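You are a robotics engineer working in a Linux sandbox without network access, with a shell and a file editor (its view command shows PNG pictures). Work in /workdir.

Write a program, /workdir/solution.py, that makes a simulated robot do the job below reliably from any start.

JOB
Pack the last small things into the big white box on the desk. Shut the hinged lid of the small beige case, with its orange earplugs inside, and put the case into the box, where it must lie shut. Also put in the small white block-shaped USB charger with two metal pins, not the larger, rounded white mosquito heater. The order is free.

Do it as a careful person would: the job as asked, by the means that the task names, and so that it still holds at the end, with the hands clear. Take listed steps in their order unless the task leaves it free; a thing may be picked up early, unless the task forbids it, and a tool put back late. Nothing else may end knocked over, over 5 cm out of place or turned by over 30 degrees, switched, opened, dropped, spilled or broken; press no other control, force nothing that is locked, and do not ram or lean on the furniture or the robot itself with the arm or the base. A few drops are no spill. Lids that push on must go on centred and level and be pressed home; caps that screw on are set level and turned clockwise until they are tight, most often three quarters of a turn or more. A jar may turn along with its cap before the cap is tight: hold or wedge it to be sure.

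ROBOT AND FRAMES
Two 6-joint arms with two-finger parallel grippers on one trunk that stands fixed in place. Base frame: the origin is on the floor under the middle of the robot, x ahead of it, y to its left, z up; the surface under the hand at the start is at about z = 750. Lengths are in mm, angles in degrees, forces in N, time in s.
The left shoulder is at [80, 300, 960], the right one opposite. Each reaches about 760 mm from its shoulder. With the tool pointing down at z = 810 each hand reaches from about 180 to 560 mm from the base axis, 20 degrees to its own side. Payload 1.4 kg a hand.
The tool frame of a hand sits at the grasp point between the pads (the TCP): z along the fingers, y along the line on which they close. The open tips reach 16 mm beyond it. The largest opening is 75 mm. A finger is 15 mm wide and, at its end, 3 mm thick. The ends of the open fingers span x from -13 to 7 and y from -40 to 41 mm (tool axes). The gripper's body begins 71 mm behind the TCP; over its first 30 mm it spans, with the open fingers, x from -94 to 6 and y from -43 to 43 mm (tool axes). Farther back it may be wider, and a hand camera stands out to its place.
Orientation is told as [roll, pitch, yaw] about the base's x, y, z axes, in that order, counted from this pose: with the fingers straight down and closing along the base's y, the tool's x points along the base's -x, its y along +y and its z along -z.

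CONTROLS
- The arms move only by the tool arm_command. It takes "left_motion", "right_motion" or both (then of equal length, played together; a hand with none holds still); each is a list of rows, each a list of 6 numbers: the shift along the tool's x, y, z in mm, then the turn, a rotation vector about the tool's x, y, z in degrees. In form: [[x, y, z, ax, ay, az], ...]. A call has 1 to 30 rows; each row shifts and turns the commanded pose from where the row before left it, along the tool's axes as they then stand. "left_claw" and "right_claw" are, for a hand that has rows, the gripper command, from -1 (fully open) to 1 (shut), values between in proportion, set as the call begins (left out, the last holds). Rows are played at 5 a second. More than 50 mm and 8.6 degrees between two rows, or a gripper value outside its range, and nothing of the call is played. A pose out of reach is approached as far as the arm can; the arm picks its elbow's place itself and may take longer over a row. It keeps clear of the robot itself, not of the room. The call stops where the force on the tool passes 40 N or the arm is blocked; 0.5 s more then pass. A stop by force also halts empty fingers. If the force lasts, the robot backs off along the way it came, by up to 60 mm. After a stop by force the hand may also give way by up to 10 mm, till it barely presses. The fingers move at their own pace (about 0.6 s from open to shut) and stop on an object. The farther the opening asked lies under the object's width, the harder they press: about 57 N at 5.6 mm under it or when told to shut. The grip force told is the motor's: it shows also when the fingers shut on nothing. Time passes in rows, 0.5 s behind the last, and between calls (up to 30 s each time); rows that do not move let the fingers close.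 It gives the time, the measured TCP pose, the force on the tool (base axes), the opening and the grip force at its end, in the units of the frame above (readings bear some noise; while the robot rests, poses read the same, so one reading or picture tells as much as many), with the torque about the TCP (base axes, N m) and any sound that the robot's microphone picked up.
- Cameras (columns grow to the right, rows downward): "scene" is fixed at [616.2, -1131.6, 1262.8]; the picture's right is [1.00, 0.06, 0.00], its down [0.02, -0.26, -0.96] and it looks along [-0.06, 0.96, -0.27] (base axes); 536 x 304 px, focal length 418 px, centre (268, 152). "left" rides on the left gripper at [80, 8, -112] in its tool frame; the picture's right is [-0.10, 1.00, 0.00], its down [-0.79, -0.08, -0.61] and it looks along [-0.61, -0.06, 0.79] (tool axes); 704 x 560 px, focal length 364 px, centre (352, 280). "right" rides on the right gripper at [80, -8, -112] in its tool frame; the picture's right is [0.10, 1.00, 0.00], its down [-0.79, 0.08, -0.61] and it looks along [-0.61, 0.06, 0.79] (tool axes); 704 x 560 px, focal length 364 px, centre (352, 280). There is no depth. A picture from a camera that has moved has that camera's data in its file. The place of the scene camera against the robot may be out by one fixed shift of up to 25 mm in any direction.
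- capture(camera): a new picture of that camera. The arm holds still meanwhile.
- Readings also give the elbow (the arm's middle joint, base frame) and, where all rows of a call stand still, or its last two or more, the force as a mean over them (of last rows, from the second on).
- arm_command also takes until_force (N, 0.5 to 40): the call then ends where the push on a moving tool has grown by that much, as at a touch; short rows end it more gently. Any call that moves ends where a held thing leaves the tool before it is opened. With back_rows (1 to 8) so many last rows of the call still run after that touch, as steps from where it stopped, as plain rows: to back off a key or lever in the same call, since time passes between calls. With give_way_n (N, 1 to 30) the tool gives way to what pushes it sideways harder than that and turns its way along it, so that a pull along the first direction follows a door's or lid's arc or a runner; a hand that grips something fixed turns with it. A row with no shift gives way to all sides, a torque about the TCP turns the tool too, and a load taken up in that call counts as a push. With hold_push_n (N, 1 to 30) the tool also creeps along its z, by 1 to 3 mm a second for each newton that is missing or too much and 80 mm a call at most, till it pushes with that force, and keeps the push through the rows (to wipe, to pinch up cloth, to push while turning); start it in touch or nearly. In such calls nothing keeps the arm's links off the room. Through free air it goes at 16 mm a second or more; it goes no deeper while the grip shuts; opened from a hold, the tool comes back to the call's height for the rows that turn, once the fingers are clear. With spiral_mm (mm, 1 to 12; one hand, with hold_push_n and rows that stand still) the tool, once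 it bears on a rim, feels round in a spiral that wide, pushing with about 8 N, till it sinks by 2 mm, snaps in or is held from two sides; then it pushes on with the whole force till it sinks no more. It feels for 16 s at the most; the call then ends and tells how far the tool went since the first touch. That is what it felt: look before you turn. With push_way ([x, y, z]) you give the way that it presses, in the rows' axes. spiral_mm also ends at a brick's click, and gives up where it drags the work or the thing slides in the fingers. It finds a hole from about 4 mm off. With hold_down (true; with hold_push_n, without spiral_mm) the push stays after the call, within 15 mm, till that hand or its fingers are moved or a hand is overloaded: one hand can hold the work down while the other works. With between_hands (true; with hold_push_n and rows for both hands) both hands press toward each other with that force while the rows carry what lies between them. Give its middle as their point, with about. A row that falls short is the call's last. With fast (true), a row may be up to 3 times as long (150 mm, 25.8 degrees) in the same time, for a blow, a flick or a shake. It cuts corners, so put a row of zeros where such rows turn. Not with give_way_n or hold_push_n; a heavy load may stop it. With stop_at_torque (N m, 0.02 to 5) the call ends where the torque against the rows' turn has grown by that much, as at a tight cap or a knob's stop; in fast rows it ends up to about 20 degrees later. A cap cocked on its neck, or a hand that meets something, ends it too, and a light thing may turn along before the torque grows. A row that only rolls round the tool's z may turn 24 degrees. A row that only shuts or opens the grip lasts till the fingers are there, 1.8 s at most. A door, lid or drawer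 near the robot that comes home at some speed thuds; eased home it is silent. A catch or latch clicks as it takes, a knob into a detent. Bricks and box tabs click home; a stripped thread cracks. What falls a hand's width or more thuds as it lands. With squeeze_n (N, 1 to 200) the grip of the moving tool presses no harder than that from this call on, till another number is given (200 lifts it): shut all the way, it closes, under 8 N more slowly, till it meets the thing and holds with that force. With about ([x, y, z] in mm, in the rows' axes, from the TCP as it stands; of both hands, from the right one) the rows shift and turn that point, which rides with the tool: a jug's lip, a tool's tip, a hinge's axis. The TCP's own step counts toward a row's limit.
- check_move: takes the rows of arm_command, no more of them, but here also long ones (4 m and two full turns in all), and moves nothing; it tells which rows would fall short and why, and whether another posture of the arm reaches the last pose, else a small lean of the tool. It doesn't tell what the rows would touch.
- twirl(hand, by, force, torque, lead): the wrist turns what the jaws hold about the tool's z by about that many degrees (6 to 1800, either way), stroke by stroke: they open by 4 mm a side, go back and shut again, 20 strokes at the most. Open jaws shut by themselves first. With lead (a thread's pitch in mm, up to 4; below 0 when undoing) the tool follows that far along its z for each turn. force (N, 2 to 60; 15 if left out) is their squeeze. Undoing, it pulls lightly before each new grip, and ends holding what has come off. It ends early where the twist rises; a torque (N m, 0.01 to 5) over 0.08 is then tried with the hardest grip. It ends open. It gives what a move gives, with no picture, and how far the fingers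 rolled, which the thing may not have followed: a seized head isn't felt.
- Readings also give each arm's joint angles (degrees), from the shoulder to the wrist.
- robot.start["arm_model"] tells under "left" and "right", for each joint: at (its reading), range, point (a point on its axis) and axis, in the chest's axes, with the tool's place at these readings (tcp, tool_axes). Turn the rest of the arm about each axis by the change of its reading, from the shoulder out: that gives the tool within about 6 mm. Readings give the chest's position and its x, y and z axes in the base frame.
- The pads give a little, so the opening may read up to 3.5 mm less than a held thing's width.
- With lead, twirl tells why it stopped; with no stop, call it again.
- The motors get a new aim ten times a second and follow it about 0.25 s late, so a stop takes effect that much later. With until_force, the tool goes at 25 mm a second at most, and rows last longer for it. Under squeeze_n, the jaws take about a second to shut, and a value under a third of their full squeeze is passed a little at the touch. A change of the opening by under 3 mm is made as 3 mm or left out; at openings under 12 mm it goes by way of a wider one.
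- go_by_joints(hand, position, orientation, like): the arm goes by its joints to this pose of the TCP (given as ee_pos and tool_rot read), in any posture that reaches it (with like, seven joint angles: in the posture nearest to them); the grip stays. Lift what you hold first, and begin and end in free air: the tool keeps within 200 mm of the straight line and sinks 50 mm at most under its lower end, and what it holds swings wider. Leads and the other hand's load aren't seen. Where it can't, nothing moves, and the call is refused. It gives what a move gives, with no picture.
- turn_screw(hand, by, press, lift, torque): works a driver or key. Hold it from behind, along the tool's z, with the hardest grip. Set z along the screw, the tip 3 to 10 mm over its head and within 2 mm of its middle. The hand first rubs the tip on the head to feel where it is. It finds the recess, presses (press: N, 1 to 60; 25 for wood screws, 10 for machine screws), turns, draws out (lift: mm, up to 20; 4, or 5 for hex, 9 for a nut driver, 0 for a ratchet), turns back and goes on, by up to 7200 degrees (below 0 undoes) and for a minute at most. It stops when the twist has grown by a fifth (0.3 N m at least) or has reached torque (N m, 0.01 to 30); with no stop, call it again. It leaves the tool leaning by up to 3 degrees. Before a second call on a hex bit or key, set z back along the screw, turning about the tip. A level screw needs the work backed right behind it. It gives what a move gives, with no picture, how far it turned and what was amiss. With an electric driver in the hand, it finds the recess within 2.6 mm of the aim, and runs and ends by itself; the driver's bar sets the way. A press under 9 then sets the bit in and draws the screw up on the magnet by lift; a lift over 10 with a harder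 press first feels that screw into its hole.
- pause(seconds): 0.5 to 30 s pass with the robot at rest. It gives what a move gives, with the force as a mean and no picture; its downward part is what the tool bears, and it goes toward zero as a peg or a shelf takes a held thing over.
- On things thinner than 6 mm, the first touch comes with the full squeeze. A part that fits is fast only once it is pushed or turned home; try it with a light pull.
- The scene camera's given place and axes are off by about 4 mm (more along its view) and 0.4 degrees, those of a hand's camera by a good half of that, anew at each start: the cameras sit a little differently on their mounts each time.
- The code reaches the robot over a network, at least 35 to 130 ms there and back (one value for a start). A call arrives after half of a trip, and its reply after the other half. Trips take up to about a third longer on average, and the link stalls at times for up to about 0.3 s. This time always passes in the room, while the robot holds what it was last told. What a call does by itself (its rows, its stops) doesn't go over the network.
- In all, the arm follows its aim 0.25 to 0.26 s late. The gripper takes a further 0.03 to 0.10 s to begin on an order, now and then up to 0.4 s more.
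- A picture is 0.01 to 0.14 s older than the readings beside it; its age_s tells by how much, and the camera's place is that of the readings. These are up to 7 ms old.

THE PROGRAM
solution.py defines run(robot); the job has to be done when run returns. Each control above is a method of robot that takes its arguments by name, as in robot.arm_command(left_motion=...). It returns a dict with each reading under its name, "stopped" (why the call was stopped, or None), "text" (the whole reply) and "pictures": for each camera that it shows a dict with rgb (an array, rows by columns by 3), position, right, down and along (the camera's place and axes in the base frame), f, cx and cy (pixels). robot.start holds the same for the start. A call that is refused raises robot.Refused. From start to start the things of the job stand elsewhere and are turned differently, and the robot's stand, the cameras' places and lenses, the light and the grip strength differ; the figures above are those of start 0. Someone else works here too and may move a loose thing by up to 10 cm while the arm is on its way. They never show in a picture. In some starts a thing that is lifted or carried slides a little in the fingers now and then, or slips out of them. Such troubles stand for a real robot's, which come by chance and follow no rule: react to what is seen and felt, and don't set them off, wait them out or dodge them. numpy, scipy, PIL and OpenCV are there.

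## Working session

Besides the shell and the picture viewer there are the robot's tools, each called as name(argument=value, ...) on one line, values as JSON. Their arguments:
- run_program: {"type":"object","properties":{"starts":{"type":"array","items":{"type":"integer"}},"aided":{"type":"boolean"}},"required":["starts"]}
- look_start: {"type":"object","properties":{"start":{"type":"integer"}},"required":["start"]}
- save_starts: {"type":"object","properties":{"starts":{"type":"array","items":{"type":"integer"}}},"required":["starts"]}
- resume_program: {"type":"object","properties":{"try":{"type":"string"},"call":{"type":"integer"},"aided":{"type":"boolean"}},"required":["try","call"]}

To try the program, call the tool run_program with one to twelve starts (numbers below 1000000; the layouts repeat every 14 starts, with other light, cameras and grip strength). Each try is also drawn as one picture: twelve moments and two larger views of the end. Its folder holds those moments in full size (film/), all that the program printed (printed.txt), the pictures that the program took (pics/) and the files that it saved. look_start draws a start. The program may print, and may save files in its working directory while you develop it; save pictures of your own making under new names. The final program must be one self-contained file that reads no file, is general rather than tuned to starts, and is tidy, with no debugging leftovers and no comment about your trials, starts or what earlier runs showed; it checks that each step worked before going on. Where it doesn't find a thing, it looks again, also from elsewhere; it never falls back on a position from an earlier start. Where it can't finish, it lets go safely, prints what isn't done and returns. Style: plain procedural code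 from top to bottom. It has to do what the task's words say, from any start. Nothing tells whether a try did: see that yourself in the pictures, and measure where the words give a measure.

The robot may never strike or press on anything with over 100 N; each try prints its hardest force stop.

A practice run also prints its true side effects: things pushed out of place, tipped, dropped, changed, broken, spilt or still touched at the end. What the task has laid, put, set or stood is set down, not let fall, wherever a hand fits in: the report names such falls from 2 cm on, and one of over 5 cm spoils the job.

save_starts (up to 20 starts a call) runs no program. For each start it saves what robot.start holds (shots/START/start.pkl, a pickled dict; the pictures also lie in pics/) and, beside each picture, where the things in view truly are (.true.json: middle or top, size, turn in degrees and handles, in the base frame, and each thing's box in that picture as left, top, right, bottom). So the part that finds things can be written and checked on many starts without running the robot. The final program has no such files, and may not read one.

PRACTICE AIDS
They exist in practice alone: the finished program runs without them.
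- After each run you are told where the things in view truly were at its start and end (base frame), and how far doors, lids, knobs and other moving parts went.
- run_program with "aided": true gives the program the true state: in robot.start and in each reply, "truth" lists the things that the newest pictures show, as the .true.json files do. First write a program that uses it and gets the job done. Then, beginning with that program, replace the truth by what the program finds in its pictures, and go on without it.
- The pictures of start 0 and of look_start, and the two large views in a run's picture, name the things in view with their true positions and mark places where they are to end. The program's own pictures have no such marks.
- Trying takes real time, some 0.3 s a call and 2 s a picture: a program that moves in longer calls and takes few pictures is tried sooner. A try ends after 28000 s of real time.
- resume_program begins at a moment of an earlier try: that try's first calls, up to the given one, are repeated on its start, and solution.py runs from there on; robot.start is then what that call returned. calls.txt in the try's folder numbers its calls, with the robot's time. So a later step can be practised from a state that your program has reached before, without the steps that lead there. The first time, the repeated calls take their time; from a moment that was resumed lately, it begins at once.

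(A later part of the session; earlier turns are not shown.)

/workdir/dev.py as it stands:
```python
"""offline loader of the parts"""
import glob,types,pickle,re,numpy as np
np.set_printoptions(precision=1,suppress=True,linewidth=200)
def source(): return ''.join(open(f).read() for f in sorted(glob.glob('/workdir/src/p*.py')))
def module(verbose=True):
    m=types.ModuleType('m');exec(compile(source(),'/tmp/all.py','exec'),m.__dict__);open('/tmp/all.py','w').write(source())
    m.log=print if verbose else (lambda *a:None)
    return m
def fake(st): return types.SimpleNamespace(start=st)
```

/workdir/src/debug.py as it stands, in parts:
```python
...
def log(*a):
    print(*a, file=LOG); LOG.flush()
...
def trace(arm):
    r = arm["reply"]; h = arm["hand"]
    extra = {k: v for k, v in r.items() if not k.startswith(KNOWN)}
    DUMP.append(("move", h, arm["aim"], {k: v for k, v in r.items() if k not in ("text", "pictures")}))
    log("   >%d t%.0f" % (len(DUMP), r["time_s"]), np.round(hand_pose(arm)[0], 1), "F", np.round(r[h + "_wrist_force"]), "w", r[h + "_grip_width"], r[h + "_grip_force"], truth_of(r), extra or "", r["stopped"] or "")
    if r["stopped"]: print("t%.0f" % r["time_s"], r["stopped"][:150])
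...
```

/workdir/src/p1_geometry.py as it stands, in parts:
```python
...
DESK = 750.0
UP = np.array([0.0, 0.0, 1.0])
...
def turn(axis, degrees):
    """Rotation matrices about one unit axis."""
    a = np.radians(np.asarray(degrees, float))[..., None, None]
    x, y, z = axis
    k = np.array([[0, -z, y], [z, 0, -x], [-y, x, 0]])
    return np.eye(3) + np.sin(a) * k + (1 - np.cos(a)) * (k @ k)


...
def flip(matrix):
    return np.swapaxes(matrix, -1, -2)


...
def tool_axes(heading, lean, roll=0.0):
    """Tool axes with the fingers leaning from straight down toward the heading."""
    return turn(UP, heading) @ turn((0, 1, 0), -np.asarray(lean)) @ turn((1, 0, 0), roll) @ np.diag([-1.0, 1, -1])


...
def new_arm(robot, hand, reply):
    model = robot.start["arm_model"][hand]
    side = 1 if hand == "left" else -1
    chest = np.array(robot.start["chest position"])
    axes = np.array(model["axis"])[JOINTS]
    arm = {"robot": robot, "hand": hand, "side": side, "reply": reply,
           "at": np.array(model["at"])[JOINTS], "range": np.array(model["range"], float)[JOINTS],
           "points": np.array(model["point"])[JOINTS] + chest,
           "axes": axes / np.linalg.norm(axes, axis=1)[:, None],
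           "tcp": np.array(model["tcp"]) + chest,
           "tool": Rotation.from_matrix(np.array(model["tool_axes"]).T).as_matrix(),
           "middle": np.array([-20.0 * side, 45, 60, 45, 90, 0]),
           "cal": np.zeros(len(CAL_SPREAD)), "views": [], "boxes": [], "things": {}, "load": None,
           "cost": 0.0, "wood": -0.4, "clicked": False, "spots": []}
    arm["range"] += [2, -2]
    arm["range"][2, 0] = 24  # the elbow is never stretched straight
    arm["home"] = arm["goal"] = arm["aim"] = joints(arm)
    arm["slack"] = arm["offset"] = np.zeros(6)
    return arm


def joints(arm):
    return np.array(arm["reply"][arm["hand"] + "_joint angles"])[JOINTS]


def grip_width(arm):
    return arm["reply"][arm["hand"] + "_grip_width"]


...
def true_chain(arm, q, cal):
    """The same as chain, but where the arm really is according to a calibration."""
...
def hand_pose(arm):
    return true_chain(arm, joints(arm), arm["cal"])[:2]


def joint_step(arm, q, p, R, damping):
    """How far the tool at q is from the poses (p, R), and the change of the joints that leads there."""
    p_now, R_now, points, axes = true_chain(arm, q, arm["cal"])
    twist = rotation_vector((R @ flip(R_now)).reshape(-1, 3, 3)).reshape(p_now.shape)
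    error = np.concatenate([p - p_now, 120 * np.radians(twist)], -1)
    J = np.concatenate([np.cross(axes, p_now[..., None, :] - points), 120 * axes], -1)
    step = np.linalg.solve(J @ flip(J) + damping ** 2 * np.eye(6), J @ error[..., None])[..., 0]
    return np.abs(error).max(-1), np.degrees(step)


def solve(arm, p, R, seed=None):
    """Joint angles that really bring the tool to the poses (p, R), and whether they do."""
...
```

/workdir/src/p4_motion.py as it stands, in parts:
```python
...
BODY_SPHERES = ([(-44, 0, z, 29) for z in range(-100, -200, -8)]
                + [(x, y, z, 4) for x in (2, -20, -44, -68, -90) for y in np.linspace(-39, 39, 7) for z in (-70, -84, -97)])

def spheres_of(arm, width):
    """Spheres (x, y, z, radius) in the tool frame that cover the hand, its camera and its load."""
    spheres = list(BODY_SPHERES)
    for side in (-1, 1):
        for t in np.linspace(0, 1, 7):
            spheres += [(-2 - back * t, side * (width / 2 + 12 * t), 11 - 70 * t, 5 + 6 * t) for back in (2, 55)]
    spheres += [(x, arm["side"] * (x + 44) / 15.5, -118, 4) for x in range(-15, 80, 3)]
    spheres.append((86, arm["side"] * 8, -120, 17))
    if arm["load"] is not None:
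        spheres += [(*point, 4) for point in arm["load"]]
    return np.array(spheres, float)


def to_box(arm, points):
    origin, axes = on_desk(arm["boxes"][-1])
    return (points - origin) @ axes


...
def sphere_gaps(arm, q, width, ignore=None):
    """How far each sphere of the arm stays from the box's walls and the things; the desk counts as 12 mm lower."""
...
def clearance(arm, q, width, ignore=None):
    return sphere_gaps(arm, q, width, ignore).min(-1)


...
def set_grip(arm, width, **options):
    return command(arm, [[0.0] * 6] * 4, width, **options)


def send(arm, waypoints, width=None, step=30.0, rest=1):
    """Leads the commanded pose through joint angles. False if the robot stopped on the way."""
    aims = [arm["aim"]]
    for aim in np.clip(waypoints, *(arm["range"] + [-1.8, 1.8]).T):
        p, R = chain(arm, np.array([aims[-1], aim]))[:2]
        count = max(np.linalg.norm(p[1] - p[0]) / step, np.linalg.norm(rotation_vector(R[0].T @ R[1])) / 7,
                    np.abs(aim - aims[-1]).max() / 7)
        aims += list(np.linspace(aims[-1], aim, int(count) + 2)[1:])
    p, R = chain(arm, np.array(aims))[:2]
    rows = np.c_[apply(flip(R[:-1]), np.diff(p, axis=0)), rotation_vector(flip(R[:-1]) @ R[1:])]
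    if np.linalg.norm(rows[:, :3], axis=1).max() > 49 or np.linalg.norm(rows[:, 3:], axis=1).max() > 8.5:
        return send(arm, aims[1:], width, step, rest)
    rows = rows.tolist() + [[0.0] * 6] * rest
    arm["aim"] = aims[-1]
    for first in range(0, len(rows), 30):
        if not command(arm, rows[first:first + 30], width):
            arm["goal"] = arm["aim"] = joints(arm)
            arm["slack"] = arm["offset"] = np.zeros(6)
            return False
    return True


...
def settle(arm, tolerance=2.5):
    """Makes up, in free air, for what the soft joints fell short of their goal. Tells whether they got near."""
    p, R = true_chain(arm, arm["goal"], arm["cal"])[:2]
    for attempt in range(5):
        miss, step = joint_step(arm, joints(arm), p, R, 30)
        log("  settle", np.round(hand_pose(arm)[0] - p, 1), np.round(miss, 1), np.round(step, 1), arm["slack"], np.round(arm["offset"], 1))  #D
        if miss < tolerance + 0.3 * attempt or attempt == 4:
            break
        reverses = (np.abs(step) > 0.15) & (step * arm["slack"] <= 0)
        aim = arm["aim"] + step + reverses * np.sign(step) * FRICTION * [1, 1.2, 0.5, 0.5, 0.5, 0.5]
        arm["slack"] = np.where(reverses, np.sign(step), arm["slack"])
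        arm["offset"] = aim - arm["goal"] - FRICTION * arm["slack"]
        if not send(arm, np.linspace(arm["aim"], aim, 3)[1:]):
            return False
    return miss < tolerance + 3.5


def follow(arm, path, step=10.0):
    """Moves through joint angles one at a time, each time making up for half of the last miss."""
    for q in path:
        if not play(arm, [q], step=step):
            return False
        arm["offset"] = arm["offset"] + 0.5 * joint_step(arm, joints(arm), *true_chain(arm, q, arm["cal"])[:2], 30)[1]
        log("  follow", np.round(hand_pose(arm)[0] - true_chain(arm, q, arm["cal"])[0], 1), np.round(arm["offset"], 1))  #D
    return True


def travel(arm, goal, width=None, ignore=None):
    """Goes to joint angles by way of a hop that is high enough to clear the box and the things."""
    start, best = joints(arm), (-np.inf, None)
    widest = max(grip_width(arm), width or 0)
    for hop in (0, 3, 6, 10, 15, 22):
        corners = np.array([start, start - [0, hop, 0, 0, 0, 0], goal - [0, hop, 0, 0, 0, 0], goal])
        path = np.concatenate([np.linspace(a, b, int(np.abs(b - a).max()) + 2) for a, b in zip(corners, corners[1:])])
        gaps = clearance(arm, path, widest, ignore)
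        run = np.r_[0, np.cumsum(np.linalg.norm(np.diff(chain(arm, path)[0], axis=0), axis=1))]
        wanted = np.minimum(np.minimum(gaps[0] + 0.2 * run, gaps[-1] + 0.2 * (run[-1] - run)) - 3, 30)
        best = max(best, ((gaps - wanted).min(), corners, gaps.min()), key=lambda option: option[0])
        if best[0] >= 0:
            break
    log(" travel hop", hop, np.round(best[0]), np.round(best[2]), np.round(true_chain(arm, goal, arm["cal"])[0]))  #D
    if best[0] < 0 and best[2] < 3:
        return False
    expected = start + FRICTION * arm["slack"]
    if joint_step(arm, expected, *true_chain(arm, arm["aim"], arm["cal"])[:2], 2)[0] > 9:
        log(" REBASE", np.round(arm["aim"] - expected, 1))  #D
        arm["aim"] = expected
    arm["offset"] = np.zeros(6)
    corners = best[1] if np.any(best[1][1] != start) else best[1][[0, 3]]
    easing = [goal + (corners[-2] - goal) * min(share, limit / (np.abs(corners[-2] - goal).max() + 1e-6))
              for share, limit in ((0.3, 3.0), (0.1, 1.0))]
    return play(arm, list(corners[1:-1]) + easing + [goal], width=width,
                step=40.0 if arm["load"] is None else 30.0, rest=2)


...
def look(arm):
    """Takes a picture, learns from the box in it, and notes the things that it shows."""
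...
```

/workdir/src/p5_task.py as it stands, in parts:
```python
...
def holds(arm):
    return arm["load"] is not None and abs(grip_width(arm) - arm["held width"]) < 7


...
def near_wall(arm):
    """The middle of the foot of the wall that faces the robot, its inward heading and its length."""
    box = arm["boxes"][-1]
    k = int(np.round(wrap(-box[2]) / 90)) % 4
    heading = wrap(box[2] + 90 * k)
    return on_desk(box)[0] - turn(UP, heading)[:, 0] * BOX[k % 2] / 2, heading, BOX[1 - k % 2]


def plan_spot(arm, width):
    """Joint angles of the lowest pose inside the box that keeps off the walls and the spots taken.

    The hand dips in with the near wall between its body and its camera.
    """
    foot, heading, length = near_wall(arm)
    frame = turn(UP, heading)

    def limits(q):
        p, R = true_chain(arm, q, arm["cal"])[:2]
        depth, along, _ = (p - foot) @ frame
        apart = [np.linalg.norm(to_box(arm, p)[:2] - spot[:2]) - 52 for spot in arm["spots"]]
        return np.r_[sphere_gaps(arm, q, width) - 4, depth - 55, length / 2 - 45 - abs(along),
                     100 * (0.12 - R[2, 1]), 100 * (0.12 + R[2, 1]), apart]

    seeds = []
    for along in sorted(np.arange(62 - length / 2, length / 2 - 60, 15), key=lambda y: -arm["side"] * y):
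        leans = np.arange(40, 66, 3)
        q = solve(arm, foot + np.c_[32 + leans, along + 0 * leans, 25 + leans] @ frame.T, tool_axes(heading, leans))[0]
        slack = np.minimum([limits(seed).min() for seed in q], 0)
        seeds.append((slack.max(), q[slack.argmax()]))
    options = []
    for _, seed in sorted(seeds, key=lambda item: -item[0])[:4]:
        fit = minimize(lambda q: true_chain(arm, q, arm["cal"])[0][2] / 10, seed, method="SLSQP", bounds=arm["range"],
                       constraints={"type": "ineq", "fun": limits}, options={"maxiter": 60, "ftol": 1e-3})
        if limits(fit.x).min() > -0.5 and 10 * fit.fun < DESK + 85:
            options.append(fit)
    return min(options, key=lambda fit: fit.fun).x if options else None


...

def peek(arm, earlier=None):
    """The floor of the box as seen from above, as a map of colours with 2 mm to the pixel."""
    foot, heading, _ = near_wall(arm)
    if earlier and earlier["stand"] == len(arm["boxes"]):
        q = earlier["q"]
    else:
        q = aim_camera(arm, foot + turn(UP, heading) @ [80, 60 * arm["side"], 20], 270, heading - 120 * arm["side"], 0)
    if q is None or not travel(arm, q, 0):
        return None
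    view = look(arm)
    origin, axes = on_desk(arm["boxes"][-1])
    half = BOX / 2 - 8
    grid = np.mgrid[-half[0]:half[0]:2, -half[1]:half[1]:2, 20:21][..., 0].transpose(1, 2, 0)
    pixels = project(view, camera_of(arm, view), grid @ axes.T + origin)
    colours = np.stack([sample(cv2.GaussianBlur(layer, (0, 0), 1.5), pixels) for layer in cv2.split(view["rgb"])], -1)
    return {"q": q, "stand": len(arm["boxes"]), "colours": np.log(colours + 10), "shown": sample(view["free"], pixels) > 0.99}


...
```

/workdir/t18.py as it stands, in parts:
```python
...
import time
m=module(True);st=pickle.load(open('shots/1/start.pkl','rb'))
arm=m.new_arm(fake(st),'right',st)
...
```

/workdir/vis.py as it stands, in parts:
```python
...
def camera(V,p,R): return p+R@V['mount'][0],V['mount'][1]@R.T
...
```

resume_program(try="012_start11", call=93, aided=true)

```text
start 11: the program ran to its end; ended at 181 s after 36 calls; force stops 0; side effects: earplug case lid is still touched; picture: runs/017_start11/film.png
truly, at the start (base frame, mm): earplug case lid middle [508.0, 50.0, 785.0], turned to 100.0 degrees (shut 0.0, open 115.0); beige earplug case middle [480.0, 50.0, 757.0], turned -90.0 degrees; big white box middle [736.0, -13.0, 812.0], turned -91.0 degrees; white usb charger middle [500.0, -130.0, 763.0], turned -89.0 degrees; orange earplug middle [474.0, 50.0, 759.0], turned 0.0 degrees; orange earplug middle [486.0, 50.0, 759.0], turned -179.0 degrees; white carton of cotton pads middle [668.0, 122.0, 762.0], turned -91.0 degrees; flat white carton of floss middle [733.0, 121.0, 758.0], turned -91.0 degrees; thick white supply flex middle [614.0, 612.0, 738.0]; slim white toothbrush carton middle [739.0, 53.0, 762.0], turned -91.0 degrees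; cap of the shampoo tube middle [722.0, 21.0, 767.0], turned -92.0 degrees
truly, at the end (base frame, mm): earplug case lid middle [713.0, -66.0, 852.0], turned to 0.0 degrees (shut 0.0, open 115.0); beige earplug case middle [717.0, -64.0, 843.0], turned -85.0 degrees; big white box middle [727.0, -18.0, 812.0], turned -92.0 degrees; pale pouch with a shower cap middle [679.0, -50.0, 759.0]; black comb middle [718.0, -7.0, 755.0], turned -95.0 degrees; cap of the shampoo tube middle [714.0, 16.0, 767.0], turned -92.0 degrees; white tube of shampoo middle [771.0, 14.0, 760.0], turned -92.0 degrees; slim white toothbrush carton middle [731.0, 47.0, 762.0], turned -92.0 degrees; white carton of cotton buds middle [805.0, 80.0, 765.0], turned -92.0 degrees; flat white carton of floss middle [726.0, 116.0, 758.0], turned -92.0 degrees; white carton of cotton pads middle [660.0, 118.0, 762.0], turned -92.0 degrees; flat usb plug of the cream cable middle [872.0, 23.0, 754.0], turned 164.0 degrees; white carton of thread middle [798.0, 114.0, 762.0], turned -92.0 degrees; blue battery pack one middle [923.0, -13.0, 761.0], turned -97.0 degrees; output plug of pack one middle [829.0, 178.0, 755.0], turned 110.0 degrees; output lead of pack one middle [905.0, 139.0, 753.0]
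truly, parts that move: earplug case lid turns from 0 (shut) to 115 (open) degrees: 100 at the start, 0 to 100 on the way, 0 at the end
24 [718. -64. 824.] 160.70 [81.2 24.3 22.4] [713.6, -63.4, 813.0] [-3. -1.  0.] [[717.0, -61.0, 827.0]]
818.0 [827.0] 818.0 [823.0] 818.0 [817.0] 816.0 [813.0] 162.00 [81.4 24.1 22.4] [714.0, -63.7, 812.5] [ 7.  4. -1.] [[709.0, -64.0, 813.0]]
24 [715. -63. 842.] 167.40 [73.1 39.3 12.2] [712.0, -64.2, 827.6] [-3. -2. -1.] [[716.0, -64.0, 830.0]]
824.0 [830.0] 824.0 [830.0] 824.0 [830.0] 824.0 [830.0] 168.70 [73.1 39.3 12.2] [712.0, -64.1, 827.8] [-2. -1. -2.] [[716.0, -64.0, 830.0]]
8 [718. -64. 824.] 170.90 [80.4 25.6 21.2] [715.1, -63.7, 816.1] [ 8.  4. -0.] [[720.0, -61.0, 831.0]]
819.0 [828.0] 819.0 [822.0] 817.0 [815.0] 816.0 [815.0] 172.30 [80.4 25.9 21.2] [714.2, -64.1, 813.7] [ 7.  3. -2.] [[712.0, -64.0, 815.0]]
8 [715. -63. 842.] 174.60 [73.5 39.4 13. ] [709.2, -65.4, 821.1] [ 1.  1. -3.] [[705.0, -68.0, 810.0]]
818.0 [810.0] 817.0 [817.0] 821.0 [825.0] 822.0 [826.0] 175.90 [73.4 39.  13. ] [710.6, -64.8, 824.6] [-4. -2. -2.] [[714.0, -64.0, 827.0]]
2 [718. -64. 824.] 176.90 [80.4 24.3 22.2] [715.9, -63.3, 821.9] [ 0. -1.  1.] [[731.0, -56.0, 849.0]]
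817.0 [848.0] 810.0 [844.0] 806.0 [841.0] 814.0 [844.0] 178.20 [80.7 25.4 21.5] [714.1, -64.3, 812.6] [ 8.  3. -2.] [[712.0, -64.0, 813.0]]
2 [715. -63. 842.] 179.20 [72.7 38.4 11.2] [718.6, -61.5, 842.3] [ 5.  1. -2.] [[703.0, -70.0, 818.0]]
837.0 [818.0] 841.0 [817.0] 842.0 [818.0] 841.0 [820.0] 180.60 [72.  39.6 12.6] [712.4, -64.3, 837.3] [-13.  -6.  -1.] [[716.0, -65.0, 840.0]]
```

```bash
cd /workdir; python3 - <<'E'
p='src/p4_motion.py';s=open(p).read()
s=s.replace('for z in (-70, -84, -97)])','for z in (-70, -81)])')
s=s.replace('''spheres += [(x, arm["side"] * (x + 44) / 15.5, -118, 4) for x in range(-15, 80, 3)]''','''spheres += [(x, arm["side"] * (x + 44) / 15.5, -124, 4) for x in range(-15, 80, 3)]''')
s=s.replace('''        miss, step = joint_step(arm, joints(arm), p, R, 30)
''','''        miss, step = joint_step(arm, joints(arm), p, R, 30, spare_elbow=True)
''')
s=s.replace('''        arm["offset"] = arm["offset"] + 0.5 * joint_step(arm, joints(arm), *true_chain(arm, q, arm["cal"])[:2], 30)[1]
''','''        p, R = true_chain(arm, q, arm["cal"])[:2]
        arm["offset"] = arm["offset"] + 0.5 * joint_step(arm, joints(arm), p, R, 30, spare_elbow=True)[1]
''')
s=s.replace('''def send(arm, waypoints,''','''def rest(arm, seconds):
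    arm["reply"] = {**arm["reply"], **arm["robot"].pause(seconds=seconds)}
    trace(arm)  #D


def send(arm, waypoints,''')
s=s.replace('def send(arm, waypoints, width=None, step=30.0, rest=1)','def send(arm, waypoints, width=None, step=30.0, still=1)').replace('send(arm, aims[1:], width, step, rest)','send(arm, aims[1:], width, step, still)').replace('[[0.0] * 6] * rest','[[0.0] * 6] * still').replace('else 30.0, rest=2)','else 30.0, still=2)')
open(p,'w').write(s)

p='src/p1_geometry.py';s=open(p).read()
s=s.replace('''def joint_step(arm, q, p, R, damping):
    """How far the tool at q is from the poses (p, R), and the change of the joints that leads there."""''','''def joint_step(arm, q, p, R, damping, spare_elbow=False):
    """How far the tool at q is from the poses (p, R), and the change of the joints that leads there.

    A nearly straight elbow can be spared, since moving it sets the whole arm swaying.
    """''')
s=s.replace('''    step = np.linalg.solve(J @ flip(J)''','''    if spare_elbow:
        J[2] *= np.clip((q[2] - 35) / 15, 0, 1)
    step = np.linalg.solve(J @ flip(J)''')
s=s.replace('arm["range"][2, 0] = 24 ','arm["range"][2, 0] = 28 ')
open(p,'w').write(s)

p='src/p5_task.py';s=open(p).read()
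a=s.index('def plan_spot');b=s.index('def peek')
s=s[:a]+'''def way_in(spot):
    """Joint angles from over the rim down to the spot: the shoulder lowers the hand and the wrist keeps its lean."""
    return spot + np.outer([14, 11.5, 9, 7, 5, 3.5, 2.2, 1, 0], [0, -1, 0, 1, 0, 0])


def plan_spot(arm, width, margin):
    """Joint angles that bring the load lowest in the box, off the walls and the spots that are taken.

    The hand dips in with the near wall between its body and its camera. The margin
    is for the hand's front part, which passes the rim.
    """
    foot, heading, length = near_wall(arm)
    frame = turn(UP, heading)
    margins = np.r_[np.where(spheres_of(arm, width)[:, 2] > -95, margin, 4), [10] * 6]

    def height(q):
        p, R = true_chain(arm, q, arm["cal"])[:2]
        return p[2] + arm["load"][::2].mean(0) @ R[2] - DESK

    def limits(q):
        p, R = true_chain(arm, q, arm["cal"])[:2]
        depth, along, _ = (p - foot) @ frame
        apart = [np.linalg.norm(to_box(arm, p)[:2] - spot[:2]) - 52 for spot in arm["spots"]]
        return np.r_[sphere_gaps(arm, way_in(q)[[4, 5, 6, 7, 8]], width).min(0) - margins, depth - 55,
                     length / 2 - 45 - abs(along), height(q) - 17, 12 - 100 * R[2, 1], 12 + 100 * R[2, 1], apart]

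    seeds = []
    for along in sorted(np.arange(62 - length / 2, length / 2 - 60, 15), key=lambda y: -arm["side"] * y):
        leans = np.arange(40, 66, 3)
        q = solve(arm, foot + np.c_[32 + leans, along + 0 * leans, 20 + leans] @ frame.T, tool_axes(heading, leans))[0]
        slack = np.minimum([limits(seed).min() for seed in q], 0)
        seeds.append((slack.max(), q[slack.argmax()]))
    options = []
    for _, seed in sorted(seeds, key=lambda item: -item[0])[:4]:
        fit = minimize(lambda q: (height(q) - 0.2 * q[2]) / 10, seed, method="SLSQP", bounds=arm["range"],
                       constraints={"type": "ineq", "fun": limits}, options={"maxiter": 60, "ftol": 1e-3})
        if limits(fit.x).min() > -1 and height(fit.x) < 55 and clearance(arm, way_in(fit.x), width).min() > 2:
            options.append(fit)
    return min(options, key=lambda fit: fit.fun).x if options else None


def sight_rim(arm, width, margin):
    """Measures the box afresh from a little way before the spot and from right above it, then plans the spot."""
    for attempt in range(4):
        spot, stand, seen = plan_spot(arm, width, margin), len(arm["boxes"]), False
        if spot is None:
            return None
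        p, R = true_chain(arm, way_in(spot)[0], arm["cal"])[:2]
        frame = turn(UP, near_wall(arm)[1])
        before = solve(arm, p + frame @ [-100 - 15 * attempt, 0, 45], turn(frame[:, 1], 6) @ R, spot)[0]
        for q in (before, way_in(spot)[0] + [0, -2, 0, 2, 0, 0]):
            if not (travel(arm, q) and holds(arm)):
                return None
            rest(arm, 1.0)
            seen = look(arm)["box seen"] or seen
            if len(arm["boxes"]) != stand:
                break
        if seen and len(arm["boxes"]) == stand:
            return plan_spot(arm, width, margin)
    return None


def put_in_box(arm):
    """Carries the load into the box and sets it down. Tells whether it got that far."""
    width = min(grip_width(arm) + 10, 75)
    for margin in (9, 13, 17):
        spot = sight_rim(arm, width, margin)
        if spot is None or not (travel(arm, way_in(spot)[0]) and holds(arm)):
            return False
        rest(arm, 1.0)
        path = way_in(spot)
        heights = true_chain(arm, path, arm["cal"])[0][:, 2]
        log(" entry", np.round(true_chain(arm, path[[0, 4, 8]], arm["cal"])[0]).tolist(), np.round(clearance(arm, path, width)), np.round(spot))  #D
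        free = follow(arm, path[1:], 5.0)
        for _ in range(3):
            rest(arm, 1.0)
            if not (free and holds(arm)) or hand_pose(arm)[0][2] < heights[-1] + 4:
                break
            free = follow(arm, path[-1:], 5.0)
        p = hand_pose(arm)[0]
        log(" down", free, np.round(p, 1), np.round(clearance(arm, joints(arm), width), 1))  #D
        arrived = p[2] < heights[-1] + 15 or not holds(arm)
        if arrived:
            set_grip(arm, width)
            arm["load"] = None
            arm["spots"].append(to_box(arm, p))
        follow(arm, path[heights > p[2] + 5][::-1], 8.0)
        if arrived:
            return True
    return False


'''+s[b:]
open(p,'w').write(s)
E
cat > t27.py <<'E'
from dev import *
import time
m=module(True);st=pickle.load(open('shots/1/start.pkl','rb'))
def show(arm,q,w):
    p,R=m.true_chain(arm,q,arm['cal'])[:2];foot,h,_=m.near_wall(arm);F=m.turn(m.UP,h)
    return '%s %s e%.0f bottom %.0f top %.0f %s'%(((p-foot)@F).round(),m.Rotation.from_matrix(F.T@R@np.diag([-1,1,-1])).as_euler('xyz',True).round(),q[2],p[2]+arm['load'][::2].mean(0)@R[2],m.true_chain(arm,m.way_in(q)[0],arm['cal'])[0][2],m.clearance(arm,m.way_in(q),w)[:5].round())
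np.set_printoptions(precision=0)
for s in (0,2,3,5,11,13):
    st,D=pickle.load(open('runs/012_start%d/dump.pkl'%s,'rb'))
    L=[d for d in D if d[0]=='look'];loads=[d[5] for d in L if d[5] is not None];L=L[7]
    arm=m.new_arm(fake(st),'right',st);arm['cal'],arm['boxes']=L[2],L[3];o='';t=time.time()
    for w,load in ((38,loads[0]),(64,loads[-1])):
        arm['load']=load
        q=m.plan_spot(arm,w,9)
        if q is None: o+=' none';break
        arm['spots'].append(m.to_box(arm,m.true_chain(arm,q,arm['cal'])[0]));o+=' | '+show(arm,q,w)
    print(s,o.replace('. ',' ').replace('.]',']'),'%.1f'%(time.time()-t))
E
python3 t27.py
```

```text
0  | [ 73 -85  41] [  9 -40  -3] e28 bottom 769 top 914 [20 20 26 20 13] | [ 83 -34  49] [ 10 -47   3] e28 bottom 781 top 922 [46 42 43 32 22] 1.5
2  | [ 73 -85  44] [ -1 -41  -0] e37 bottom 767 top 914 [18 21 26 25 18] | [ 78 -34  42] [  9 -42   2] e28 bottom 773 top 914 [37 36 38 28 19] 1.3
3  | [ 80 -87  54] [ 10 -48  -6] e28 bottom 783 top 926 [37 34 30 22 14] | [ 89 -36  66] [ 13 -57  -6] e28 bottom 801 top 939 [69 61 50 38 24] 1.3
5  | [ 79 -87  52] [ 10 -47  -6] e28 bottom 780 top 924 [31 30 30 22 15] | [ 88 -36  64] [ 12 -55  -3] e28 bottom 797 top 936 [62 56 49 37 24] 1.6
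11  | [ 82 -87  58] [ 11 -51  -7] e28 bottom 786 top 929 [39 37 31 23 15] none 1.3
13  | [ 82 -88  57] [ 11 -50  -7] e28 bottom 784 top 928 [39 38 30 23 15] | [ 89 -36  70] [ 14 -59 -10] e28 bottom 804 top 941 [69 60 48 36 22] 1.3
```

```bash
cd /workdir; ls; wc -l src/*.py; cat build.py; cat src/p1_geometry.py
```

```text
base.py
build.py
data.py
dev.py
exp.py
fit0.png
fit11.png
fit13.png
fit2.png
fit3.png
fit4.png
fit5.png
fit7.png
fit9.png
fits.pkl
lg.sh
m.png
m_scene.png
mont.py
old
opt1.py
pics
pl.sh
poses.py
runs
shots
solution.py
src
start0
summ.py
t1.py
t10.py
t11.py
t12.py
t13.py
t14.py
t15.py
t16.py
t17.py
t18.py
t19.py
t2.py
t20.py
t21.py
t22.py
t23.py
t24.py
t25.py
t26.py
t27.py
t3.py
t4.py
t5.py
t6.py
t7.py
t8.py
t9.py
things.pkl
vis.py
vis2.py
x1.py
x2.py
x3.py
x4.py
   34 src/debug.py
  154 src/p1_geometry.py
  240 src/p2_box.py
  166 src/p3_things.py
  262 src/p4_motion.py
  310 src/p5_task.py
 1166 total
import sys,re
from dev import source
s=source()
if len(sys.argv)>1 and sys.argv[1]=='final':
    s=''.join(l for l in s.splitlines(True) if not l.rstrip().endswith('#D'))
else:
    s+=open('/workdir/src/debug.py').read()
    for f in sys.argv[1:]: s+=open(f).read()
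open('/workdir/solution.py','w').write(s)
compile(s,'solution.py','exec')
"""Shut the earplug case and pack it and the USB charger into the white box.

The arm's readings are off by some degrees, so the box, whose size is known, serves as a
calibration target: every picture that shows its edges refines a model of where the hand
really is. Things are found by fitting their outlines, and moves are checked against a
sphere model of the hand before they are made. Lengths are in mm, angles in degrees.
"""
import cv2
import numpy as np
from scipy.optimize import least_squares, minimize
from scipy.spatial.transform import Rotation

DESK = 750.0
UP = np.array([0.0, 0.0, 1.0])
BOX = np.array([228.0, 303.0, 125.0])
WALL = 3.0
TRAY = (41.5, 53.5, 15.0)
LID = (41.5, 53.5, 5.5)
HINGE = np.array([21.0, 0.0, 15.0])
BLOCK = (36.0, 28.0, 26.0)
PIN_LENGTH = 16.0

JOINTS = [0, 1, 3, 4, 5, 6]
# Expected size of each calibration term: the joints' offsets, gains and bends, the
# camera's shift and turn on its mount, and the height and tilt of the stand.
CAL_SPREAD = np.r_[0.01, 3, 3, 4, 3, 4, 0.4, 1, 1, 1, 0.5, 0.3, 0.1, 0.5, 0.5, 0.4, 0.2, 0.1,
                   1.3, 1.3, 1.3, 0.2, 0.2, 0.2, 10, 1.2, 1.2]


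# ---------------------------------------------------------------- geometry and kinematics

def turn(axis, degrees):
    """Rotation matrices about one unit axis."""
    a = np.radians(np.asarray(degrees, float))[..., None, None]
    x, y, z = axis
    k = np.array([[0, -z, y], [z, 0, -x], [-y, x, 0]])
    return np.eye(3) + np.sin(a) * k + (1 - np.cos(a)) * (k @ k)


def rotation(vector):
    return Rotation.from_rotvec(np.radians(vector)).as_matrix()


def rotation_vector(matrix):
    return np.degrees(Rotation.from_matrix(matrix).as_rotvec())


def flip(matrix):
    return np.swapaxes(matrix, -1, -2)


def apply(matrix, vector):
    return (matrix @ np.asarray(vector)[..., None])[..., 0]


def wrap(angle, period=360.0):
    return (angle + period / 2) % period - period / 2


def tool_axes(heading, lean, roll=0.0):
    """Tool axes with the fingers leaning from straight down toward the heading."""
    return turn(UP, heading) @ turn((0, 1, 0), -np.asarray(lean)) @ turn((1, 0, 0), roll) @ np.diag([-1.0, 1, -1])


def on_desk(place):
    """Origin and axes of something that stands on the desk at (x, y, yaw)."""
    place = np.asarray(place, float)
    return place[..., :3] * [1, 1, 0] + DESK * UP, turn(UP, place[..., 2])


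def new_arm(robot, hand, reply):
    model = robot.start["arm_model"][hand]
    side = 1 if hand == "left" else -1
    chest = np.array(robot.start["chest position"])
    axes = np.array(model["axis"])[JOINTS]
    arm = {"robot": robot, "hand": hand, "side": side, "reply": reply,
           "at": np.array(model["at"])[JOINTS], "range": np.array(model["range"], float)[JOINTS],
           "points": np.array(model["point"])[JOINTS] + chest,
           "axes": axes / np.linalg.norm(axes, axis=1)[:, None],
           "tcp": np.array(model["tcp"]) + chest,
           "tool": Rotation.from_matrix(np.array(model["tool_axes"]).T).as_matrix(),
           "middle": np.array([-20.0 * side, 45, 60, 45, 90, 0]),
           "cal": np.zeros(len(CAL_SPREAD)), "views": [], "boxes": [], "things": {}, "load": None,
           "cost": 0.0, "wood": -0.4, "clicked": False, "spots": []}
    arm["range"] += [2, -2]
    arm["range"][2, 0] = 28  # the elbow is never stretched straight
    arm["home"] = arm["goal"] = arm["aim"] = joints(arm)
    arm["slack"] = arm["offset"] = np.zeros(6)
    return arm


def joints(arm):
    return np.array(arm["reply"][arm["hand"] + "_joint angles"])[JOINTS]


def grip_width(arm):
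    return arm["reply"][arm["hand"] + "_grip_width"]


def chain(arm, q):
    """The tool's pose as the robot reads it at joint angles q, and each joint's point and axis."""
    R = np.broadcast_to(np.eye(3), q.shape[:-1] + (3, 3))
    t = np.zeros(q.shape[:-1] + (3,))
    points, axes = [], []
    for i, (point, axis) in enumerate(zip(arm["points"], arm["axes"])):
        points.append(R @ point + t)
        axes.append(R @ axis)
        R = R @ turn(axis, q[..., i] - arm["at"][i])
        t = points[-1] - R @ point
    return R @ arm["tcp"] + t, R @ arm["tool"], np.stack(points, -2), np.stack(axes, -2)


def true_chain(arm, q, cal):
    """The same as chain, but where the arm really is according to a calibration."""
    u = (q - arm["middle"]) / 45
    p, R, points, axes = chain(arm, q + cal[:6] + cal[6:12] * u + cal[12:18] * u * u)
    tilt = rotation([cal[25], cal[26], 0])
    pivot = np.array([500, 0, DESK])
    shift = pivot - tilt @ pivot + cal[24] * UP
    return p @ tilt.T + shift, tilt @ R, points @ tilt.T + shift, axes @ tilt.T


def hand_pose(arm):
    return true_chain(arm, joints(arm), arm["cal"])[:2]


def joint_step(arm, q, p, R, damping, spare_elbow=False):
    """How far the tool at q is from the poses (p, R), and the change of the joints that leads there.

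    A nearly straight elbow can be spared, since moving it sets the whole arm swaying.
    """
    p_now, R_now, points, axes = true_chain(arm, q, arm["cal"])
    twist = rotation_vector((R @ flip(R_now)).reshape(-1, 3, 3)).reshape(p_now.shape)
    error = np.concatenate([p - p_now, 120 * np.radians(twist)], -1)
    J = np.concatenate([np.cross(axes, p_now[..., None, :] - points), 120 * axes], -1)
    if spare_elbow:
        J[2] *= np.clip((q[2] - 35) / 15, 0, 1)
    step = np.linalg.solve(J @ flip(J) + damping ** 2 * np.eye(6), J @ error[..., None])[..., 0]
    return np.abs(error).max(-1), np.degrees(step)


def solve(arm, p, R, seed=None):
    """Joint angles that really bring the tool to the poses (p, R), and whether they do."""
    q = np.zeros(np.broadcast_shapes(np.shape(p)[:-1], np.shape(R)[:-2]) + (6,))
    q += arm["middle"] if seed is None else seed
    for _ in range(40):
        miss, step = joint_step(arm, q, p, R, 2)
        if miss.max() < 0.05:
            break
        step *= np.minimum(1, 20 / (np.abs(step).max(-1, keepdims=True) + 1e-9))
        q = np.clip(q + step, *arm["range"].T)
    return q, miss < 0.5
```

```bash
cd /workdir; cat src/p4_motion.py
```

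```text
# ---------------------------------------------------------------- moving

FRICTION = np.array([0.12, 0.8, 0.35, 0.25, 0.25, 0.25])  # how far each joint trails its aim
STAND = (180, 830)  # the front and the top of the robot's own foot
FINGERTIP = np.array([-2.0, 0.0, 11.0])
BODY_SPHERES = ([(-44, 0, z, 29) for z in range(-100, -200, -8)]
                + [(x, y, z, 4) for x in (2, -20, -44, -68, -90) for y in np.linspace(-39, 39, 7) for z in (-70, -81)])


def spheres_of(arm, width):
    """Spheres (x, y, z, radius) in the tool frame that cover the hand, its camera and its load."""
    spheres = list(BODY_SPHERES)
    for side in (-1, 1):
        for t in np.linspace(0, 1, 7):
            spheres += [(-2 - back * t, side * (width / 2 + 12 * t), 11 - 70 * t, 5 + 6 * t) for back in (2, 55)]
    spheres += [(x, arm["side"] * (x + 44) / 15.5, -124, 4) for x in range(-15, 80, 3)]
    spheres.append((86, arm["side"] * 8, -120, 17))
    if arm["load"] is not None:
        spheres += [(*point, 4) for point in arm["load"]]
    return np.array(spheres, float)


def to_box(arm, points):
    origin, axes = on_desk(arm["boxes"][-1])
    return (points - origin) @ axes


def wall_distance(arm, points):
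    local = to_box(arm, points)
    beyond = np.abs(local[..., :2]) - (BOX[:2] - WALL) / 2
    aside = np.linalg.norm(np.maximum(beyond, 0), axis=-1) + np.minimum(beyond.max(-1), 0)
    return np.hypot(np.maximum(np.abs(aside) - WALL / 2, 0), np.maximum(local[..., 2] - BOX[2], 0))


def sphere_gaps(arm, q, width, ignore=None):
    """How far each sphere of the arm stays from the box's walls and the things; the desk counts as 12 mm lower."""
    p, R, points = true_chain(arm, q, arm["cal"])[:3]
    spheres = spheres_of(arm, width)
    forearm = [points[..., 2, :] * (1 - t) + points[..., 3, :] * t for t in (0.4, 0.6, 0.8, 1.0)]
    centres = np.concatenate([p[..., None, :] + spheres[:, :3] @ flip(R), np.stack(forearm, -2), points[..., 4:, :]], -2)
    distance = np.minimum(centres[..., 2] - DESK + 12, np.maximum(centres[..., 0] - STAND[0], centres[..., 2] - STAND[1]))
    if arm["boxes"]:
        distance = np.minimum(distance, wall_distance(arm, centres))
    for name, thing in arm["things"].items():
        if name != ignore:
            body = bodies_of(thing["shape"], thing["state"]).reshape(-1, 3)
            aside = np.linalg.norm(centres[..., :2] - body[:, :2].mean(0), axis=-1) - 38
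            distance = np.minimum(distance, np.hypot(np.maximum(aside, 0),
                                                     np.maximum(centres[..., 2] - body[:, 2].max(), 0)))
    return distance - np.r_[spheres[:, 3], [38] * 6]


def clearance(arm, q, width, ignore=None):
    return sphere_gaps(arm, q, width, ignore).min(-1)


def command(arm, rows, width=None, **options):
    options[arm["hand"] + "_motion"] = rows
    if width is not None:
        options[arm["hand"] + "_claw"] = float(np.clip(1 - width / 37.5, -1, 1))
    arm["reply"] = arm["robot"].arm_command(**options)
    arm["clicked"] |= "click" in str(arm["reply"].get("heard"))
    trace(arm)  #D
    return not arm["reply"]["stopped"]


def set_grip(arm, width, **options):
    return command(arm, [[0.0] * 6] * 4, width, **options)


def rest(arm, seconds):
    arm["reply"] = {**arm["reply"], **arm["robot"].pause(seconds=seconds)}
    trace(arm)  #D


def send(arm, waypoints, width=None, step=30.0, still=1):
    """Leads the commanded pose through joint angles. False if the robot stopped on the way."""
    aims = [arm["aim"]]
    for aim in np.clip(waypoints, *(arm["range"] + [-1.8, 1.8]).T):
        p, R = chain(arm, np.array([aims[-1], aim]))[:2]
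        count = max(np.linalg.norm(p[1] - p[0]) / step, np.linalg.norm(rotation_vector(R[0].T @ R[1])) / 7,
                    np.abs(aim - aims[-1]).max() / 7)
        aims += list(np.linspace(aims[-1], aim, int(count) + 2)[1:])
    p, R = chain(arm, np.array(aims))[:2]
    rows = np.c_[apply(flip(R[:-1]), np.diff(p, axis=0)), rotation_vector(flip(R[:-1]) @ R[1:])]
    if np.linalg.norm(rows[:, :3], axis=1).max() > 49 or np.linalg.norm(rows[:, 3:], axis=1).max() > 8.5:
        return send(arm, aims[1:], width, step, still)
    rows = rows.tolist() + [[0.0] * 6] * still
    arm["aim"] = aims[-1]
    for first in range(0, len(rows), 30):
        if not command(arm, rows[first:first + 30], width):
            arm["goal"] = arm["aim"] = joints(arm)
            arm["slack"] = arm["offset"] = np.zeros(6)
            return False
    return True


def play(arm, path, **options):
    """Moves through joint angles, with each joint aimed ahead by what its friction holds it back."""
    anchor, aims = arm["goal"], []
    for q in path:
        moving = np.abs(q - anchor) > 0.15
        arm["slack"] = np.where(moving, np.sign(q - anchor), arm["slack"])
        anchor = np.where(moving, q, anchor)
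        aims.append(q + arm["offset"] + FRICTION * arm["slack"])
    arm["goal"] = path[-1]
    return send(arm, aims, **options)


def settle(arm, tolerance=2.5):
    """Makes up, in free air, for what the soft joints fell short of their goal. Tells whether they got near."""
    p, R = true_chain(arm, arm["goal"], arm["cal"])[:2]
    for attempt in range(5):
        miss, step = joint_step(arm, joints(arm), p, R, 30, spare_elbow=True)
        log("  settle", np.round(hand_pose(arm)[0] - p, 1), np.round(miss, 1), np.round(step, 1), arm["slack"], np.round(arm["offset"], 1))  #D
        if miss < tolerance + 0.3 * attempt or attempt == 4:
            break
        reverses = (np.abs(step) > 0.15) & (step * arm["slack"] <= 0)
        aim = arm["aim"] + step + reverses * np.sign(step) * FRICTION * [1, 1.2, 0.5, 0.5, 0.5, 0.5]
        arm["slack"] = np.where(reverses, np.sign(step), arm["slack"])
        arm["offset"] = aim - arm["goal"] - FRICTION * arm["slack"]
        if not send(arm, np.linspace(arm["aim"], aim, 3)[1:]):
            return False
    return miss < tolerance + 3.5


def follow(arm, path, step=10.0):
    """Moves through joint angles one at a time, each time making up for half of the last miss."""
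    for q in path:
        if not play(arm, [q], step=step):
            return False
        p, R = true_chain(arm, q, arm["cal"])[:2]
        arm["offset"] = arm["offset"] + 0.5 * joint_step(arm, joints(arm), p, R, 30, spare_elbow=True)[1]
        log("  follow", np.round(hand_pose(arm)[0] - true_chain(arm, q, arm["cal"])[0], 1), np.round(arm["offset"], 1))  #D
    return True


def travel(arm, goal, width=None, ignore=None):
    """Goes to joint angles by way of a hop that is high enough to clear the box and the things."""
    start, best = joints(arm), (-np.inf, None)
    widest = max(grip_width(arm), width or 0)
    for hop in (0, 3, 6, 10, 15, 22):
        corners = np.array([start, start - [0, hop, 0, 0, 0, 0], goal - [0, hop, 0, 0, 0, 0], goal])
        path = np.concatenate([np.linspace(a, b, int(np.abs(b - a).max()) + 2) for a, b in zip(corners, corners[1:])])
        gaps = clearance(arm, path, widest, ignore)
        run = np.r_[0, np.cumsum(np.linalg.norm(np.diff(chain(arm, path)[0], axis=0), axis=1))]
        wanted = np.minimum(np.minimum(gaps[0] + 0.2 * run, gaps[-1] + 0.2 * (run[-1] - run)) - 3, 30)
        best = max(best, ((gaps - wanted).min(), corners, gaps.min()), key=lambda option: option[0])
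        if best[0] >= 0:
            break
    log(" travel hop", hop, np.round(best[0]), np.round(best[2]), np.round(true_chain(arm, goal, arm["cal"])[0]))  #D
    if best[0] < 0 and best[2] < 3:
        return False
    expected = start + FRICTION * arm["slack"]
    if joint_step(arm, expected, *true_chain(arm, arm["aim"], arm["cal"])[:2], 2)[0] > 9:
        log(" REBASE", np.round(arm["aim"] - expected, 1))  #D
        arm["aim"] = expected
    arm["offset"] = np.zeros(6)
    corners = best[1] if np.any(best[1][1] != start) else best[1][[0, 3]]
    easing = [goal + (corners[-2] - goal) * min(share, limit / (np.abs(corners[-2] - goal).max() + 1e-6))
              for share, limit in ((0.3, 3.0), (0.1, 1.0))]
    return play(arm, list(corners[1:-1]) + easing + [goal], width=width,
                step=40.0 if arm["load"] is None else 30.0, still=2)


def lift_clear(arm, height=60.0):
    """Raises the hand straight up."""
    p, R = hand_pose(arm)
    path, reached = solve(arm, p + np.linspace(0, height, 5)[1:, None] * UP, R, joints(arm))
    return play(arm, path if reached.all() else [joints(arm) - [0, height / 9, 0, 0, 0, 0]], step=20.0)


# ---------------------------------------------------------------- looking

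# Places of the right hand (x, y, z, heading, lean, roll) that show the desk from different sides.
SURVEY = [(450, -120, 1000, 0, 32, 0), (440, 10, 990, -5, 32, 0), (500, -60, 990, -50, 15, 25),
          (500, -90, 980, 0, 41, 0), (480, -200, 990, 85, 0, -25), (450, -300, 990, 35, 30, 0),
          (400, -220, 1000, 15, 20, 0)]
SEARCH = [(380, -100, 980, 15, 10, 0), (380, 50, 970, 30, 20, 0), (440, 20, 970, 65, 25, 0),
          (380, -330, 980, -15, 10, 0), (300, -150, 960, 0, 0, 0)]


def look(arm):
    """Takes a picture, learns from the box in it, and notes the things that it shows."""
    view = make_view(arm, arm["robot"].capture(camera=arm["hand"])["pictures"][arm["hand"]])
    view["box seen"] = learn(arm, view)
    view["things"] = find_things(arm, view) if arm["boxes"] else {}
    arm["things"].update(view["things"])
    trace_view(arm, view)  #D
    return view


def look_from(arm, place):
    x, y, z, heading, lean, roll = np.multiply(place, [1, -arm["side"], 1, -arm["side"], 1, -arm["side"]])
    q, reached = solve(arm, np.array([x, y, z], float), tool_axes(heading, lean, roll))
    if reached and clearance(arm, q, 75) > 30 and travel(arm, q, 0 if arm["load"] is None else None):
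        look(arm)


def survey(arm):
    """Looks at the desk from all sides, until enough views of the box agree."""
    arm["mount"] = make_view(arm, arm["robot"].start["pictures"][arm["hand"]])["mount"]
    for count, place in enumerate(SURVEY + SEARCH + SURVEY):
        if count >= len(SURVEY) and len(arm["views"]) >= 5:
            break
        look_from(arm, place)
    return len(arm["views"]) >= 5


def bearing(arm, point):
    """The heading from the shoulder to a point."""
    return np.degrees(np.arctan2(*(point[:2] - arm["points"][0, :2])[::-1]))


def aim_camera(arm, target, distance, heading, lean=20):
    """Joint angles that show the target clear of the fingers and the walls, near the wished heading."""
    headings, leans, rolls, spans, asides = np.array(np.meshgrid(
        np.arange(-135, 136, 15), [0, 10, 20, 30, 40], [-42, -20, 0, 20, 42], [1, 1.3], [-0.4, 0, 0.4])).reshape(5, -1)
    R = tool_axes(headings, leans, rolls)
    rays = np.c_[asides, np.full(len(R), -0.45), np.ones(len(R))] @ arm["mount"][1]
    eyes = target - distance * spans[:, None] * apply(R, rays / np.linalg.norm(rays, axis=1)[:, None])
    sight = wall_distance(arm, np.linspace(target, eyes, 25)).min(0)
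    cost = (np.abs(wrap(headings - heading)) / 30 + np.abs(leans - lean) / 20 + np.abs(rolls) / 18 + 3 * spans
            + 3 * np.abs(asides) + np.maximum(40 - sight, 0) / 4)
    order = [k for k in cost.argsort() if sight[k] > 10]
    for first in range(0, len(order), 200):
        batch = order[first:first + 200]
        q, reached = solve(arm, eyes[batch] - R[batch] @ arm["mount"][0], R[batch])
        usable = reached & (clearance(arm, q, 40) > 20)
        if usable.any():
            return q[usable.argmax()]
    return None


def look_at(arm, target, distance, heading, lean=20):
    q = aim_camera(arm, target, distance, heading, lean)
    return look(arm) if q is not None and travel(arm, q, 0) else None


def examine(arm, name, heading=None):
    """A fresh, close look at a thing; where it is gone, the desk is searched for it."""
    places = list(SEARCH + SURVEY)
    for attempt in range(8):
        while name not in arm["things"] and places:
            look_from(arm, places.pop(0))
        if name not in arm["things"]:
            return None
        known = arm["things"][name]
        target = np.r_[known["state"][:2], DESK + 15]
        wish = bearing(arm, target) if heading is None else heading
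        for distance, aside in ((215, 0), (330, 0), (300, 60), (300, -60)):
            view = look_at(arm, target, distance, wish + aside + 20 * attempt * (-1) ** attempt, 15)
            if view and name in view["things"]:
                thing = view["things"][name]
                if np.linalg.norm(thing["state"][:2] - target[:2]) < 30:
                    return thing
                break
        else:
            del arm["things"][name]
    return None
```

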